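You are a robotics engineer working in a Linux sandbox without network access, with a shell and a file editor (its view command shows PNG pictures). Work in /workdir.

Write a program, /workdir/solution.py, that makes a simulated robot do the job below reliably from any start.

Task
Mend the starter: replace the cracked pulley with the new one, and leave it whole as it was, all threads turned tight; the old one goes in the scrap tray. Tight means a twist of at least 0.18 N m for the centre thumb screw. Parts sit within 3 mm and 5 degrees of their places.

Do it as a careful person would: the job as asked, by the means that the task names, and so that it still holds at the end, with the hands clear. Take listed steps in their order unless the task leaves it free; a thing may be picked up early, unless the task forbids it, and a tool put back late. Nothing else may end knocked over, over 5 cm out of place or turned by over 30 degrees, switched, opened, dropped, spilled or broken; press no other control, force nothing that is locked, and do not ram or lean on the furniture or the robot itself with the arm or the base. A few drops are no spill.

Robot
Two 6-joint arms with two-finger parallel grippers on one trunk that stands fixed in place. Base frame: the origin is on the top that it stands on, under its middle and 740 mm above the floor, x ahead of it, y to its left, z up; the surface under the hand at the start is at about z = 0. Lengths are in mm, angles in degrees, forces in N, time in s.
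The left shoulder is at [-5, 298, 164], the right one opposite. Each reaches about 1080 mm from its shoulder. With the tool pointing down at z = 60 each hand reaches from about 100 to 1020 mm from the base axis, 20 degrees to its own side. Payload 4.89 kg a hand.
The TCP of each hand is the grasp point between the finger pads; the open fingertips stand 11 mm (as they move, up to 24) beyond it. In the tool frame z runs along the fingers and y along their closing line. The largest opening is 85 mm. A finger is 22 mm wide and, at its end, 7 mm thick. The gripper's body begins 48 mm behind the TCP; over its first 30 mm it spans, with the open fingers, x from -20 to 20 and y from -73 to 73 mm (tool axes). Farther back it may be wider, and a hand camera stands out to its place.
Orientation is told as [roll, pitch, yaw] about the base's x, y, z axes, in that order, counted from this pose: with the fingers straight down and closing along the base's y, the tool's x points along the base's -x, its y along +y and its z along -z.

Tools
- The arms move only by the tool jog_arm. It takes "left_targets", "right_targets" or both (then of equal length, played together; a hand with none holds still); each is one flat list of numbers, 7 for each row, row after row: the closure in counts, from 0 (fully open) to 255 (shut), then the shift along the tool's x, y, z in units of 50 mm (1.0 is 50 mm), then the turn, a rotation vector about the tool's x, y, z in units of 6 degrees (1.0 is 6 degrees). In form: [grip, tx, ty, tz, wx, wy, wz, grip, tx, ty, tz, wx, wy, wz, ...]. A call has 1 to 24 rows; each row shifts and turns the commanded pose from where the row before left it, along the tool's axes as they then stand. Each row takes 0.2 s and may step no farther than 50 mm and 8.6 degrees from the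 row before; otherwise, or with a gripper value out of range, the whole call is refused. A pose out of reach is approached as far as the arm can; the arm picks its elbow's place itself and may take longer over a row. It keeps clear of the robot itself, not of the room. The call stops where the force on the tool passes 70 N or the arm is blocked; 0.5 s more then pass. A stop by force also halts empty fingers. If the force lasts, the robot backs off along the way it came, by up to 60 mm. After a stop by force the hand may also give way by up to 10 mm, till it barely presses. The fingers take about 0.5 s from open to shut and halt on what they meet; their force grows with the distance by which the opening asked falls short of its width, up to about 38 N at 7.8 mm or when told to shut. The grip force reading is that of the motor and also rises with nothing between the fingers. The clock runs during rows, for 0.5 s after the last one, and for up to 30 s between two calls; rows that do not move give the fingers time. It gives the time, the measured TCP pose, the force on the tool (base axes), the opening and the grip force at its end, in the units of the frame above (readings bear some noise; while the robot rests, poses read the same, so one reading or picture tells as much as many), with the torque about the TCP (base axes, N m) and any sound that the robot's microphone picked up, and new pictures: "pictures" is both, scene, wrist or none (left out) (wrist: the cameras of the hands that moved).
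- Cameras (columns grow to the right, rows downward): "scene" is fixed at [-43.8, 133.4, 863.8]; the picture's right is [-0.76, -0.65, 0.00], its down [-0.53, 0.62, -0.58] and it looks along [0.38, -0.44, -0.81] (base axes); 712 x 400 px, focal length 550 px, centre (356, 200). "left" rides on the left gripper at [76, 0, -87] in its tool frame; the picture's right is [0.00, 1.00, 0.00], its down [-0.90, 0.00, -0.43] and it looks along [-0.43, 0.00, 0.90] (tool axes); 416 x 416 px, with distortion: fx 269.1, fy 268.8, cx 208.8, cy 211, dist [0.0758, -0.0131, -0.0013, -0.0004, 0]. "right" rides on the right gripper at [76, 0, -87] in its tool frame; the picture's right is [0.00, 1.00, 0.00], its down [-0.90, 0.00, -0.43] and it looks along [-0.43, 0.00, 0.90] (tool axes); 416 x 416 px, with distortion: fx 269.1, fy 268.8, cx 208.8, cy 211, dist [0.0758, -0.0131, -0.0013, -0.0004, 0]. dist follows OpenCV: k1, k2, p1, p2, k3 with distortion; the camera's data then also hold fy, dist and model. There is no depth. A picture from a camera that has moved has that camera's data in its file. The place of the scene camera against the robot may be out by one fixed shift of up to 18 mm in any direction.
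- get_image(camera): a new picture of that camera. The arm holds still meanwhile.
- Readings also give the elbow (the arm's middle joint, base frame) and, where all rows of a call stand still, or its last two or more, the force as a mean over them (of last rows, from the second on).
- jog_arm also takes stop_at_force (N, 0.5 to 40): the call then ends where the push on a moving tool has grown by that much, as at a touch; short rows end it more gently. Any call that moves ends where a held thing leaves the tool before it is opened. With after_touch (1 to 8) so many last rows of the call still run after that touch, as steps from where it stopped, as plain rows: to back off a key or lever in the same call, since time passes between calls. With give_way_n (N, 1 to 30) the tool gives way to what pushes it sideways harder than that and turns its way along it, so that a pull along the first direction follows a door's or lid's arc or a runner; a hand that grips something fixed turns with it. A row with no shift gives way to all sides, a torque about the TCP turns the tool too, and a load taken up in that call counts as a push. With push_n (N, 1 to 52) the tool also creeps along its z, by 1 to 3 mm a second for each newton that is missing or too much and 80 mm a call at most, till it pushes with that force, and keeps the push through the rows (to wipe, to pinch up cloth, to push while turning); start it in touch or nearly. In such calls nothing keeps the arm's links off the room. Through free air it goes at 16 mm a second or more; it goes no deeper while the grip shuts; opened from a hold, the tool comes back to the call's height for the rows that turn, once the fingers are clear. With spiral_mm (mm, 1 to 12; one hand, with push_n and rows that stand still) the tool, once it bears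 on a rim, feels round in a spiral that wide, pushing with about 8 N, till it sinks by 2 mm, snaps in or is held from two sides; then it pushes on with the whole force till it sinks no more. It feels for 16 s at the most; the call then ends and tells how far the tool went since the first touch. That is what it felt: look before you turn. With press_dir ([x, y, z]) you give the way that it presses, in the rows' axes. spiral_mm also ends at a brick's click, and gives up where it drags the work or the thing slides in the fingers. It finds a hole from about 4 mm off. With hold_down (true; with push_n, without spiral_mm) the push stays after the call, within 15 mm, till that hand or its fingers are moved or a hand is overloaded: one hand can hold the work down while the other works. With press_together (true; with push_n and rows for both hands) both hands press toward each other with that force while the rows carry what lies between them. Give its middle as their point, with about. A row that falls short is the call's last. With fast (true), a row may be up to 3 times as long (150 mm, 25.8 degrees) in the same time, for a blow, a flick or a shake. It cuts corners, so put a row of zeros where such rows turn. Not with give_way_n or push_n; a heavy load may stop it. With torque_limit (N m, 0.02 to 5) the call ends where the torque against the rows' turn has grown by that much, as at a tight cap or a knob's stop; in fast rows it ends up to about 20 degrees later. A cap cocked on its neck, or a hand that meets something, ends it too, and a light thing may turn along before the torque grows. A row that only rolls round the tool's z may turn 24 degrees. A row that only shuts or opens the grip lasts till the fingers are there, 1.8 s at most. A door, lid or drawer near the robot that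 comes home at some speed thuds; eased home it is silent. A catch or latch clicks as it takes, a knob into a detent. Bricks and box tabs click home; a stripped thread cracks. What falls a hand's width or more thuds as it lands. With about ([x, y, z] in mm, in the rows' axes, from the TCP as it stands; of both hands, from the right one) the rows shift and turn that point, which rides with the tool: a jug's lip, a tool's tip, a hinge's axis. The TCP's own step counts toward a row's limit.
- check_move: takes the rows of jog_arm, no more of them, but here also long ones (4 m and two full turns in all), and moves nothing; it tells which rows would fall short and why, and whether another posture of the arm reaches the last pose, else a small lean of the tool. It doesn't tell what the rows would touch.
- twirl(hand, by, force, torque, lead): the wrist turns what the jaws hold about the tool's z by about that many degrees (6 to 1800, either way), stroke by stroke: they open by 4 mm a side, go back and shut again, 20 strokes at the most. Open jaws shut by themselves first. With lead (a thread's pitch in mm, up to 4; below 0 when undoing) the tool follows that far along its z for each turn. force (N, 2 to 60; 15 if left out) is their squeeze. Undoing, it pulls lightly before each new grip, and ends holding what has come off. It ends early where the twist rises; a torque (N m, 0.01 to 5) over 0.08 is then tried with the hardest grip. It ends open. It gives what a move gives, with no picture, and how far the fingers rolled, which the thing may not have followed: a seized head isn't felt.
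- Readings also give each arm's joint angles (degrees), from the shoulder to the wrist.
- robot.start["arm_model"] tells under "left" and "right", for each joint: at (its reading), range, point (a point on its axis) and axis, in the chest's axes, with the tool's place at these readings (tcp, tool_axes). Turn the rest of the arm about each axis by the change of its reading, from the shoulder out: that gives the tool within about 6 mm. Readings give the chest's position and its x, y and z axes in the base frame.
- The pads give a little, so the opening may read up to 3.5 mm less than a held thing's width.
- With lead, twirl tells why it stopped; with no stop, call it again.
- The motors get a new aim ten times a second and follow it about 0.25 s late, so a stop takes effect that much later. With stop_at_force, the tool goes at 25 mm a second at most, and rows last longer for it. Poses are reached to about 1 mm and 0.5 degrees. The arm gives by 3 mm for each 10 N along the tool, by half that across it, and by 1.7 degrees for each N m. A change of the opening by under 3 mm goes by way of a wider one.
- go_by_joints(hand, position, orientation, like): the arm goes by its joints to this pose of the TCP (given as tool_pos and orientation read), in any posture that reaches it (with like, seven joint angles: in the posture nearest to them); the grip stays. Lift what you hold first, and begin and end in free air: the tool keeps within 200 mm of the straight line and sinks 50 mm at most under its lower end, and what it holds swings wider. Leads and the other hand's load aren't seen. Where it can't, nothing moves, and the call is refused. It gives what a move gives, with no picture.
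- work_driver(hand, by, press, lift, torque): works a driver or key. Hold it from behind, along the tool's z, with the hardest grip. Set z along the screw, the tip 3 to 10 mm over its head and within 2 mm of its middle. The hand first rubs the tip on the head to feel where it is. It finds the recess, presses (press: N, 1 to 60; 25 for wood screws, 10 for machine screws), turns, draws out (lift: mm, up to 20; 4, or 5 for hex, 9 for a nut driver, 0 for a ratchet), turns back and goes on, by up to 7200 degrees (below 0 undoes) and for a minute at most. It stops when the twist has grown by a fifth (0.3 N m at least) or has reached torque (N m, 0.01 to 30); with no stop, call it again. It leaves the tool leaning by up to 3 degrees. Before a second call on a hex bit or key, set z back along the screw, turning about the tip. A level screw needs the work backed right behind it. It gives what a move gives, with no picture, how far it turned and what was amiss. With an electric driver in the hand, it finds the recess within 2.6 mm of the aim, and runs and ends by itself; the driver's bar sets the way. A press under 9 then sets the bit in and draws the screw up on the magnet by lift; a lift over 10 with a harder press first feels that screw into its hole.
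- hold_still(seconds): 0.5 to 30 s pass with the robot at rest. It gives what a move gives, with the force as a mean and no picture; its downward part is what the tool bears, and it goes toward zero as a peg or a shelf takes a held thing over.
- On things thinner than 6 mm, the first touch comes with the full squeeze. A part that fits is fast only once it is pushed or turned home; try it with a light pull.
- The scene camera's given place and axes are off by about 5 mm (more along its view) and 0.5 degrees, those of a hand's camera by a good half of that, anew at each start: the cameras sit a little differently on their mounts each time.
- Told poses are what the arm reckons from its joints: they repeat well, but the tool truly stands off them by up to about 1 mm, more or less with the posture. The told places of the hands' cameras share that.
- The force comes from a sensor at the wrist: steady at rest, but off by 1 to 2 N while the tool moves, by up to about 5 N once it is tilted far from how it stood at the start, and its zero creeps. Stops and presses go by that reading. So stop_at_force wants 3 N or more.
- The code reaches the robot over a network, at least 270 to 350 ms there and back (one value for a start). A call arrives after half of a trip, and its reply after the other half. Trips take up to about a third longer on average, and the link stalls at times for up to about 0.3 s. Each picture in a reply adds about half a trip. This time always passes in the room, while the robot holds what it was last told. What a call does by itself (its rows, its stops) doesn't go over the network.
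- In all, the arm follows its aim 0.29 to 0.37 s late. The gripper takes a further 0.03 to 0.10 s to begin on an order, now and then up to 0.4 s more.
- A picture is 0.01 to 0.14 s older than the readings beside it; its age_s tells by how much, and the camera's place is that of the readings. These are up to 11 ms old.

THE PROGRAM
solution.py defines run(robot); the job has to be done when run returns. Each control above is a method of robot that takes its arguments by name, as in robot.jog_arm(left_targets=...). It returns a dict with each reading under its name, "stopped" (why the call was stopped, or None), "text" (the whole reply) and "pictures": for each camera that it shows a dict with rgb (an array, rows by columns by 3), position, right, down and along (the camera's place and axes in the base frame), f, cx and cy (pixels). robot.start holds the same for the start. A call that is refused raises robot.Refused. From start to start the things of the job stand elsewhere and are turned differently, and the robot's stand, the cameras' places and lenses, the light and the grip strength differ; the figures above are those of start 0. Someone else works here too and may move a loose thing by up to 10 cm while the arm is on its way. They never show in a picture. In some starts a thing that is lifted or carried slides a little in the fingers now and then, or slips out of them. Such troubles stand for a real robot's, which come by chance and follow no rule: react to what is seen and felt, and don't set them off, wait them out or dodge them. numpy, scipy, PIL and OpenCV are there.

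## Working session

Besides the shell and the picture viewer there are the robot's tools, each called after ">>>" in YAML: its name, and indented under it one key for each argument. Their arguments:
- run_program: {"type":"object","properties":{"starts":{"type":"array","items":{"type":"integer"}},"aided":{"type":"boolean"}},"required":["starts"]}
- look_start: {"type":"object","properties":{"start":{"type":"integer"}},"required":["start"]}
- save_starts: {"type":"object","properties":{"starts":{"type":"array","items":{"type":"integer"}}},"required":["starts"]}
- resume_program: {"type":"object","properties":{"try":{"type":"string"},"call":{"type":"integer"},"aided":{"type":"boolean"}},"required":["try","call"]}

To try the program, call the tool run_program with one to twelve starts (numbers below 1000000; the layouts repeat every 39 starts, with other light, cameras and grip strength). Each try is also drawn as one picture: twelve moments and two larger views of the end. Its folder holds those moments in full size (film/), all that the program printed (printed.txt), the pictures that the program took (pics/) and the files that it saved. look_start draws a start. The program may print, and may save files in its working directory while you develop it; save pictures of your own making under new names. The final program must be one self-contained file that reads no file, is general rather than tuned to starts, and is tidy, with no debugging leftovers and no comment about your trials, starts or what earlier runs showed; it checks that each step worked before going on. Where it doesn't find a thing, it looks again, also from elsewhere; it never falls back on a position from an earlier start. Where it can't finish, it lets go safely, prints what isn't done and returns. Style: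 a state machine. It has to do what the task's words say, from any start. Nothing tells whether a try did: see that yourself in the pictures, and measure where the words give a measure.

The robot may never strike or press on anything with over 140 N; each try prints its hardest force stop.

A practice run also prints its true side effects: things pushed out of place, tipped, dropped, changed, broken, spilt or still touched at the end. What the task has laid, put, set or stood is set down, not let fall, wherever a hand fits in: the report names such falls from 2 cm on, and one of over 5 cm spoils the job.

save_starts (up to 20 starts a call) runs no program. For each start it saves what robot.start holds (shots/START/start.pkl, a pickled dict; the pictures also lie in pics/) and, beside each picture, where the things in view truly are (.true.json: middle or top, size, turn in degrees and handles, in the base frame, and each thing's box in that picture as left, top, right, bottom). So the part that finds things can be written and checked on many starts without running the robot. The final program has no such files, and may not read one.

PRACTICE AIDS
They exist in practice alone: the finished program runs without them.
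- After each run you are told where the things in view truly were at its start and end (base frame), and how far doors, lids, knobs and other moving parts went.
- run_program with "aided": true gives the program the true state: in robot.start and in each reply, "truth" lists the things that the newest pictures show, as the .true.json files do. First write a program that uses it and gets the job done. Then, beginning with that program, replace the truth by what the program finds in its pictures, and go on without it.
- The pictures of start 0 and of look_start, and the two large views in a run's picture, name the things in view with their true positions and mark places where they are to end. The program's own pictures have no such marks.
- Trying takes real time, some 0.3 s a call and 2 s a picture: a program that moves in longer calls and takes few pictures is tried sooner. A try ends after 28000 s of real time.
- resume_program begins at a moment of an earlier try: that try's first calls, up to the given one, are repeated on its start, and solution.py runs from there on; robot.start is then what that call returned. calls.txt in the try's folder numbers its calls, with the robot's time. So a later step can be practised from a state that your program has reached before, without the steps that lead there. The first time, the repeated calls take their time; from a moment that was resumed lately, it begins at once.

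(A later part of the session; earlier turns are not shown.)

View /workdir/v/m.png

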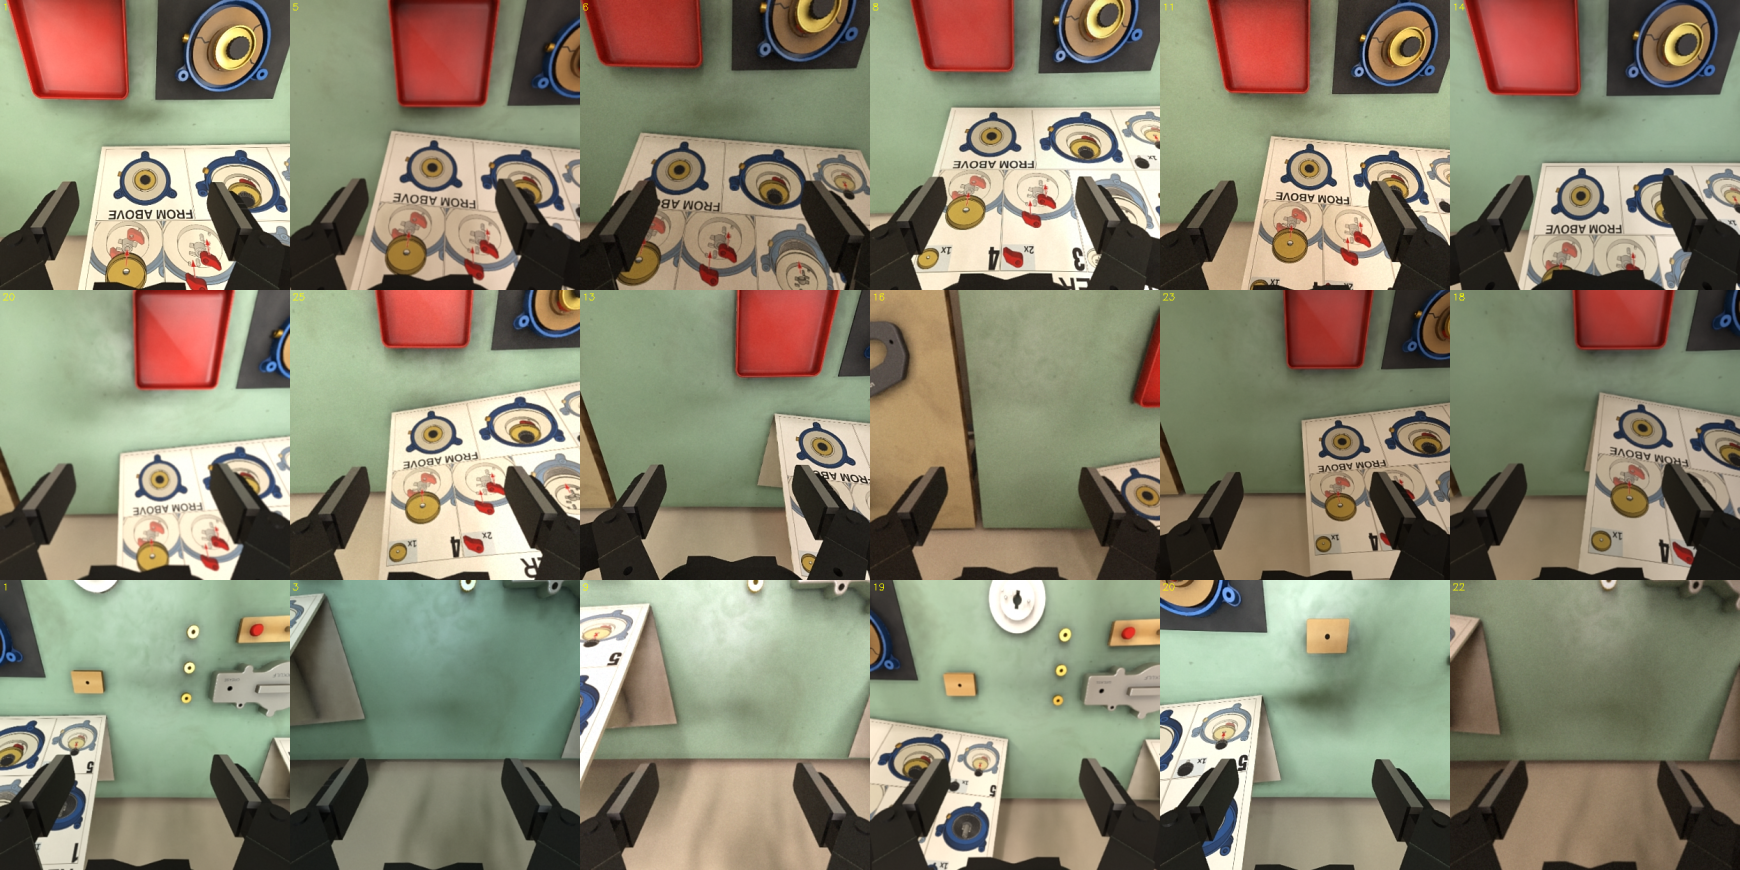

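```bash
cd /workdir; ls; cat lib.py; cat vis.py; cat cal1.py
```

```text
cal1.py
e1.py
e10.py
e11.py
e12.py
e2.py
e3.py
e4.py
e5.py
e6.py
e7.py
e8.py
e9.py
fix11.npy
lib.py
mk.sh
mosaic.py
o1.py
o2.py
pics
pm.py
runs
shots
solution.py
start0
summ.py
v
vis.py
import numpy as np, cv2, pickle, math
from scipy.spatial.transform import Rotation as Rot
R0=np.diag([-1.,1.,-1.])
def rpy2R(o): return Rot.from_euler('xyz',o,degrees=True).as_matrix()@R0
def R2rpy(R): return Rot.from_matrix(R@R0.T).as_euler('xyz',degrees=True)
def down(yaw,pitch=0,roll=0): return Rot.from_euler('z',yaw,degrees=True).as_matrix()@rpy2R([roll,pitch,0])
class H:
    def __init__(s,robot,hand):
        s.r=robot; s.h=hand; s.last=robot.start; s.g=0; s.n=0
    def pose(s):
        return np.array(s.last[s.h+'_tool_pos'],float), rpy2R(s.last[s.h+'_orientation'])
    def rows(s,p,R,step=40,astep=8,g=None,start=None):
        p0,Ra=start or s.pose(); g=s.g if g is None else g
        rv=Rot.from_matrix(Ra.T@R).as_rotvec()
        n=max(1,int(math.ceil(max(np.linalg.norm(np.array(p)-p0)/step,np.degrees(np.linalg.norm(rv))/astep))))
        out=[];Rc=Ra
        for i in range(n):
            d=Rc.T@(np.array(p)-p0)/n
            out.append([g,*(d/50),*(np.degrees(rv)/n/6)])
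            Rc=Rc@Rot.from_rotvec(rv/n).as_matrix()
        return out
    def jog(s,rows,**k):
        k.setdefault('pictures','none')
        for i in range(0,len(rows),24):
            s.last=s.r.jog_arm(**{s.h+'_targets':[float(x) for r in rows[i:i+24] for x in r]},**k)
            if s.last['stopped']: print('STOP',s.last['stopped']); break
        return s.last
    def move(s,p,R=None,step=40,astep=8,**k):
        if R is None: R=s.pose()[1]
        return s.jog(s.rows(p,R,step,astep),**k)
    def grip(s,g,**k):
        s.g=g; return s.jog([[g,0,0,0,0,0,0]],**k)
    def show(s,tag=''):
        l=s.last;h=s.h
        print(tag,'t',l['t'],'pos',l[h+'_tool_pos'],'ori',l[h+'_orientation'],'F',l[h+'_contact_force'],'M',l[h+'_moment'],'w',l[h+'_width'],'gf',l[h+'_gripper_force'],'q',l[h+'_joint angles'])
    def snap(s,name,cam=None):
        r=s.r.get_image(camera=cam or s.h)
        pic=r['pictures'][cam or s.h]
        pickle.dump(dict(pic=pic,pose=s.pose(),truth=r.get('truth'),hand=s.h),open(name+'.pkl','wb'))
        return r
def thing(truth,name):
    if isinstance(truth,dict): truth=truth['things']
    return [t for t in truth if t['name']==name]
def chk(h,p,R):
    p0,Ra=h.pose()
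    rows=[]
    for (pp,RR) in zip(p,R):
        rv=Rot.from_matrix(Ra.T@RR).as_rotvec()
        rows.append([0,*(Ra.T@(np.array(pp)-p0)/50),*(np.degrees(rv)/6)])
        p0,Ra=np.array(pp,float),RR
    try:
        x=h.r.check_move(**{h.h+'_targets':[float(v) for r in rows for v in r]})
    except h.r.Refused as e:
        return 'REF '+str(e)
    return x['text']
def swing(h,base,ang,rad,z):
    p,R=h.pose(); b=np.array(base,float)
    a0=math.degrees(math.atan2(p[1]-b[1],p[0]-b[0])); r0=np.linalg.norm(p[:2]-b); y0=R2rpy(R)[2]
    n=int(abs(ang-a0)/4)+3; rows=[]; st=(p,R)
    for i in range(1,n+1):
        t=i/n; a=a0+(ang-a0)*t; rr=r0+(rad-r0)*t
        q=np.array([b[0]+rr*math.cos(math.radians(a)),b[1]+rr*math.sin(math.radians(a)),p[2]+(z-p[2])*t]); RR=down(y0+a-a0)
        rows+=h.rows(q,RR,step=48,start=st); st=(q,RR)
    return h.jog(rows)
def goto(h,p,yaw,step=40,**k):
    p0,R=h.pose(); y0=getattr(h,'yaw',None)
    if y0 is None: y0=R2rpy(R)[2]
    y0=y0+((R2rpy(R)[2]-y0+180)%360-180)
    n=max(1,int(math.ceil(abs(yaw-y0)/120))); rows=[]; st=(p0,R)
    for i in range(1,n+1):
        q=p0+(np.array(p)-p0)*i/n; RR=down(y0+(yaw-y0)*i/n)
        rows+=h.rows(q,RR,step=step,start=st); st=(q,RR)
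    h.yaw=yaw
    x=h.jog(rows+[[h.g,0,0,0,0,0,0]],**k)
    if 'out of reach' in x['text']: print([t for t in x['text'].split('\n') if 'reach' in t])
    return x
def camat(xy,z,yaw,back=76):
    return [xy[0]+back*math.cos(math.radians(yaw)),xy[1]+back*math.sin(math.radians(yaw)),z]
def brief(x,hand='left'):
    return ' | '.join(t for t in x['text'].split('\n') if not t.startswith(('left_','right_','chest','t:')))
def tr(x,names=('recoil starter housing','new pulley','starter pawl','cracked pulley','friction plate','centre thumb screw')):
    for t in x.get('truth') or []:
        if t['name'] in names: print('   T',t['name'],t['centre'],'yaw',t['yaw'],'tilt',t['tilt'],t['foot_top_z'])
class C(H):
    """dead-reckoned commanded pose"""
    def __init__(s,robot,hand,yaw=None):
        H.__init__(s,robot,hand)
        if hand+'_tool_pos' not in s.last: s.last=robot.hold_still(seconds=0.5)
        s.sync(yaw)
    def sync(s,yaw=None):
        s.p,s.R=s.pose(); y=R2rpy(s.R)[2]
        ref=getattr(s,'yaw',y) if yaw is None else yaw
        s.yaw=ref+((y-ref+180)%360-180)
    def go(s,p,yaw=None,step=40,astep=8,**k):
        yaw=s.yaw if yaw is None else yaw
        n=max(1,int(math.ceil(abs(yaw-s.yaw)/120))); rows=[]; st=(s.p,s.R)
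        for i in range(1,n+1):
            q=s.p+(np.array(p)-s.p)*i/n; RR=down(s.yaw+(yaw-s.yaw)*i/n)
            rows+=s.rows(q,RR,step=step,astep=astep,start=st); st=(q,RR)
        s.yaw=yaw; s.p,s.R=st
        x=s.jog(rows,**k)
        if x['stopped'] or 'out of reach' in x['text']:
            print(brief(x)); s.sync()
        return x
    def z(s,z,**k): return s.go([s.p[0],s.p[1],z],**k)
def W(w): return int(round((85.2-w)/85.2*255))
import numpy as np, cv2, pickle
from scipy.spatial.transform import Rotation as Rot
from scipy.optimize import least_squares
from scipy.ndimage import map_coordinates, gaussian_filter1d
class View:
    def __init__(s,pic,fix=np.zeros(6)):
        s.pic=pic; s.rgb=pic['rgb'].astype(np.float32)
        s.R0=np.array([pic['right'],pic['down'],pic['along']]).T; s.p0=np.array(pic['position'],float)
        u,_,vt=np.linalg.svd(s.R0); s.R0=u@vt
        s.set(fix)
    def set(s,fix):
        s.p=s.p0+s.R0@fix[:3]; s.R=s.R0@Rot.from_rotvec(np.radians(fix[3:6])).as_matrix(); return s
    def project(s,P):
        q=(np.asarray(P,float)-s.p)@s.R; x=q[...,0]/q[...,2]; y=q[...,1]/q[...,2]
        k1,k2,p1,p2,k3=s.pic.get('dist',np.zeros(5)); r2=x*x+y*y; g=1+k1*r2+k2*r2*r2+k3*r2**3
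        xd=x*g+2*p1*x*y+p2*(r2+2*x*x); yd=y*g+p1*(r2+2*y*y)+2*p2*x*y
        return np.stack([s.pic['f']*xd+s.pic['cx'],s.pic.get('fy',s.pic['f'])*yd+s.pic['cy']],-1)
    def ortho(s,c,z,half,res,yaw=0,img=None):
        n=int(2*half/res); a=(np.arange(n)-(n-1)/2)*res; X,Y=np.meshgrid(a,-a); cs,sn=np.cos(np.radians(yaw)),np.sin(np.radians(yaw))
        P=np.stack([c[0]+cs*X-sn*Y,c[1]+sn*X+cs*Y,np.full_like(X,z)],-1)
        uv=s.project(P).astype(np.float32)
        return cv2.remap(s.rgb if img is None else img,uv[...,0],uv[...,1],cv2.INTER_CUBIC)
def load(f): return pickle.load(open(f,'rb'))
def circle(r,z,n=90):
    a=np.arange(n)*2*np.pi/n; N=np.stack([np.cos(a),np.sin(a),0*a],1); return N*r+[0,0,z],N
def edges(v,img,P,N,reach,sign):
    uv=v.project(P); T=np.cross([0,0,1],N); t=v.project(P+0.1*T)-uv; t/=np.linalg.norm(t,axis=1)[:,None]
    n=np.stack([t[:,1],-t[:,0]],1); n*=np.sign(((v.project(P+0.1*N)-uv)*n).sum(1))[:,None]
    s=np.arange(-reach-1.5,reach+1.51,0.25); q=uv[:,None]+s[None,:,None]*n[:,None]
    pr=map_coordinates(img,[q[...,1],q[...,0]],order=1,mode='nearest'); d=sign*gaussian_filter1d(pr,2.5,axis=1,order=1)*4
    d=d[:,6:-6]; s=s[6:-6]; k=np.clip(d.argmax(1),1,len(s)-2); i=np.arange(len(k))
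    a,b,c=d[i,k-1],d[i,k],d[i,k+1]; off=s[k]+0.25*np.clip(0.5*(a-c)/np.minimum(a-2*b+c,-1e-6),-1,1)
    ok=(uv>3).all(1)&(uv<412).all(1)&(b>=a)&(b>=c)
    return uv+off[:,None]*n,n,b*ok
from vis import *
np.set_printoptions(suppress=True,linewidth=200)
D='runs/008_start11/'
V=[View(load(D+f'np{k}.pkl')['pic']) for k in range(12)]
x=np.array([0,0,0,0,0,0,267,-160,48,14,7,22,28,22.])
def curves(x):
    c=np.array([x[6],x[7],0])
    P,N=circle(x[8],x[9]); P2,N2=circle(x[10],x[11],40); P3,N3=circle(x[12],x[13],60)
    return [(P+c,N,-1),(P2+c,N2,1),(P3+c,N3,-1)]
for reach in (12,8,4,2,2):
    obs=[]
    for v in V:
        v.set(x[:6]); g=v.rgb[...,0]*.5+v.rgb[...,2]*.5
        for j,(P,N,sg) in enumerate(curves(x)):
            if j>0 and reach>4: continue
            uv,n,st=edges(v,g,P,N,reach,sg)
            facing=((v.p-P)*N).sum(1)
            ok=st>(8 if j<2 else 3)
            if j in(0,2): ok&=facing<0
            if j==1: ok&=(facing>0)&(np.abs(N@[np.cos(np.radians(95)),np.sin(np.radians(95)),0])<0.75)
            obs.append((v,j,ok,uv[ok],n[ok]))
    def res(y):
        C=curves(y); out=[]
        for v,j,ok,uv,n in obs: out.append(((v.set(y[:6]).project(C[j][0][ok])-uv)*n).sum(1))
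        return np.concatenate(out+[(y[:3])/30,y[3:6]/3,(y[8:]-[48,14,7,22,28,22])/[20,20,20,20,20,0.001]])
    r=least_squares(res,x,loss='soft_l1',f_scale=0.3); x=r.x; print(reach,np.round(x,2),len(r.fun),np.median(np.abs(r.fun)))
i=0
for v,j,ok,uv,n in obs:
    e=r.fun[i:i+len(uv)]; i+=len(uv)
    if j==0: print(len(e),round(np.median(e),2),round(np.std(e),2))
np.save('fix11.npy',x[:6])
```

```bash
cd /workdir; ls runs; ls shots; ls shots/11 shots/11/pics; cat shots/11/pics/*left*.true.json | head -150; cat e12.py
```

```text
002_start1
005_start1
006_start2
007_start10
008_start11
009_start11
010_start11
011_start11
012_start11
013_start11
014_start11
015_start11
016_start11
0
1
10
11
12
13
14
15
16
17
18
19
2
20
21
22
23
24
25
26
27
28
3
4
5
6
7
8
9
shots/11:
pics
start.pkl

shots/11/pics:
000_left.json
000_left.png
000_left.true.json
000_right.json
000_right.png
000_right.true.json
000_scene.json
000_scene.png
000_scene.true.json
{"time_s": 0.0, "things": [{"name": "recoil starter housing", "centre": [305.0, -320.0, 24.0], "size": [137.0, 136.0, 42.0], "yaw": -90.0, "tilt": 0, "foot_top_z": [3.0, 45.0]}, {"name": "new pulley", "centre": [267.0, -160.0, 16.0], "size": [96.0, 96.0, 32.0], "yaw": 95.0, "tilt": 0, "foot_top_z": [0.0, 32.0]}, {"name": "starter pawl", "centre": [333.0, -327.0, 39.0], "size": [26.0, 15.0, 10.0], "yaw": -90.0, "tilt": 0, "foot_top_z": [34.0, 44.0]}, {"name": "starter pawl", "centre": [297.0, -313.0, 39.0], "size": [26.0, 15.0, 10.0], "yaw": 90.0, "tilt": 0, "foot_top_z": [34.0, 44.0]}, {"name": "friction plate", "centre": [315.0, -320.0, 47.0], "size": [50.0, 50.0, 14.0], "yaw": -90.0, "tilt": 0, "foot_top_z": [40.0, 54.0]}, {"name": "centre thumb screw", "centre": [315.0, -320.0, 50.0], "size": [26.0, 26.0, 31.0], "yaw": -90.0, "tilt": 0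, "foot_top_z": [35.0, 66.0]}, {"name": "cracked pulley", "centre": [315.0, -320.0, 28.0], "size": [96.0, 96.0, 32.0], "yaw": -90.0, "tilt": 0, "foot_top_z": [12.0, 44.0]}, {"name": "scrap", "top": [310.0, -540.0, 4.0], "size": [144.0, 144.0], "yaw": -90.0}, {"name": "leaflet", "centre": [590.0, -343.0, 133.0], "size": [420.0, 193.0, 265.0], "yaw": -95.0, "tilt": 0, "foot_top_z": [0.0, 265.0], "box": [-6, 87, 136, 327]}, {"name": "scrap tray", "centre": [310.0, -540.0, 14.0], "size": [150.0, 150.0, 28.0], "yaw": -90.0, "tilt": 0, "foot_top_z": [0.0, 28.0]}, {"name": "case thumb nut", "centre": [429.0, 75.0, 8.0], "size": [22.0, 22.0, 16.0], "yaw": -90.0, "tilt": 0, "foot_top_z": [0.0, 16.0], "box": [269, 18, 288, 41]}, {"name": "screw stand", "centre": [395.0, -130.0, 10.0], "size": [60.0, 44.0, 20.0], "yaw": -90.0, "tilt": 0, "foot_top_z": [0.0, 20.0], "box": [82, -4, 139, 19]}, {"name": "gear case cover", "centre": [412.0, 227.0, 22.0], "size": [205.0, 110.0, 45.0], "yaw": -90.0, "tilt": 0, "foot_top_z": [0.0, 45.0], "box": [315, -8, 427, 64]}]}def st(l,tag):
    x=l.r.get_image(camera='left'); T={t['name']:t for t in x['truth']}; s=T['centre thumb screw']; h=T['recoil starter housing']; a=l.last
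    print(tag,'tool',a['left_orientation'][2],'z',a['left_tool_pos'][2],'Fz',a['left_contact_force'],'Mz',a['left_moment'][2],'w',a['left_width'],'rel',(s['yaw']-h['yaw'])%360,'h',h['yaw'],s['foot_top_z'][0],(a['stopped'] or '')[:60])
def run(robot):
    l=C(robot,'left',-215); l.g=W(38); l.show()
    l.go([311.4,-317.2,81.5],-200)
    l.grip(255); Z=[[255,0,0,0,0,0,0]]
    l.jog(Z*3,push_n=8); st(l,'push')
    for k in range(10):
        l.jog([[255,0,0,0,0,0,-0.5*(1+k//3)]]*2+Z*3,push_n=8); st(l,f'undo{k}')
    for k in range(18):
        l.jog([[255,0,0,0,0,0,1.0]]*2+Z*3,push_n=8); st(l,f'do{k}')
    l.grip(W(38)); l.sync(); l.z(81.5); l.go(l.p,-100); l.grip(255); st(l,'regrip')
    for k in range(4):
        l.jog([[255,0,0,0,0,0,0.5]]*3); st(l,f'free{k}')
    for k in range(4):
        l.jog([[255,0,0,0,0,0,-0.5]]*3); st(l,f'freeback{k}')
```

```bash
cd /workdir; cat pm.py mosaic.py; ls runs/008_start11 runs/011_start11 runs/012_start11 runs/013_start11; python3 pm.py v/m1.png 4 416 runs/008_start11/st0.pkl runs/008_start11/st3.pkl runs/008_start11/np0.pkl runs/008_start11/np5.pkl runs/011_start11/s0.pkl runs/011_start11/s3.pkl runs/011_start11/pl0.pkl runs/011_start11/p1.pkl runs/011_start11/pw0.pkl runs/012_start11/a0.pkl runs/012_start11/h1.pkl runs/012_start11/n1.pkl
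```

```text
import sys,pickle,cv2,numpy as np
from mosaic import mosaic
out=sys.argv[1];cols=int(sys.argv[2]);w=int(sys.argv[3])
ims=[]
for f in sys.argv[4:]:
    i=np.ascontiguousarray(pickle.load(open(f,'rb'))['pic']['rgb'][:,:,::-1]); cv2.putText(i,f.split('/')[-1][:-4],(3,14),0,0.45,(0,255,255),1); ims.append(i)
mosaic(ims,cols,out,w)
import sys,cv2,numpy as np
def mosaic(ims,cols,out,w=None):
    if w: ims=[cv2.resize(i,(w,int(i.shape[0]*w/i.shape[1])),interpolation=cv2.INTER_AREA if w<i.shape[1] else cv2.INTER_CUBIC) for i in ims]
    H=max(i.shape[0] for i in ims);W=max(i.shape[1] for i in ims)
    rows=(len(ims)+cols-1)//cols
    m=np.zeros((rows*H,cols*W,3),np.uint8)
    for k,i in enumerate(ims):
        r,c=divmod(k,cols); m[r*H:r*H+i.shape[0],c*W:c*W+i.shape[1]]=i
    cv2.imwrite(out,m)
if __name__=='__main__':
    out=sys.argv[1];cols=int(sys.argv[2]);w=int(sys.argv[3])
    ims=[]
    for f in sys.argv[4:]:
        i=cv2.imread(f); cv2.putText(i,f.split('/')[-1][:-4] if 'shots' not in f else f.split('/')[1],(3,14),0,0.45,(0,255,255),1); ims.append(i)
    mosaic(ims,cols,out,w)
runs/008_start11:
calls.txt
f0.pkl
f130.pkl
f175.pkl
f200.pkl
f220.pkl
f255.pkl
f50.pkl
f90.pkl
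film
film.png
np0.pkl
np1.pkl
np10.pkl
np11.pkl
np2.pkl
np3.pkl
np4.pkl
np5.pkl
np6.pkl
np7.pkl
np8.pkl
np9.pkl
pics
printed.txt
solution.py
st0.pkl
st1.pkl
st10.pkl
st11.pkl
st2.pkl
st3.pkl
st4.pkl
st5.pkl
st6.pkl
st7.pkl
st8.pkl
st9.pkl

runs/011_start11:
calls.txt
film
film.png
p0.pkl
p1.pkl
p2.pkl
p2s.pkl
p3.pkl
pics
pl0.pkl
pl1.pkl
pl2.pkl
printed.txt
pw0.pkl
pw1.pkl
pw2.pkl
pw3.pkl
pw4.pkl
pw5.pkl
s0.pkl
s1.pkl
s2.pkl
s3.pkl
s4.pkl
solution.py

runs/012_start11:
a0.pkl
a1.pkl
calls.txt
film
film.png
h0.pkl
h1.pkl
h2.pkl
h3.pkl
h4.pkl
h5.pkl
n0.pkl
n1.pkl
n2.pkl
n3.pkl
pics
printed.txt
solution.py

runs/013_start11:
b0.pkl
b1.pkl
calls.txt
film
film.png
g0.pkl
g1.pkl
h0.pkl
h1.pkl
i0.pkl
i1.pkl
j0.pkl
j1.pkl
k0.pkl
k1.pkl
p0.pkl
p1.pkl
pics
printed.txt
s0.pkl
s1.pkl
solution.py
```

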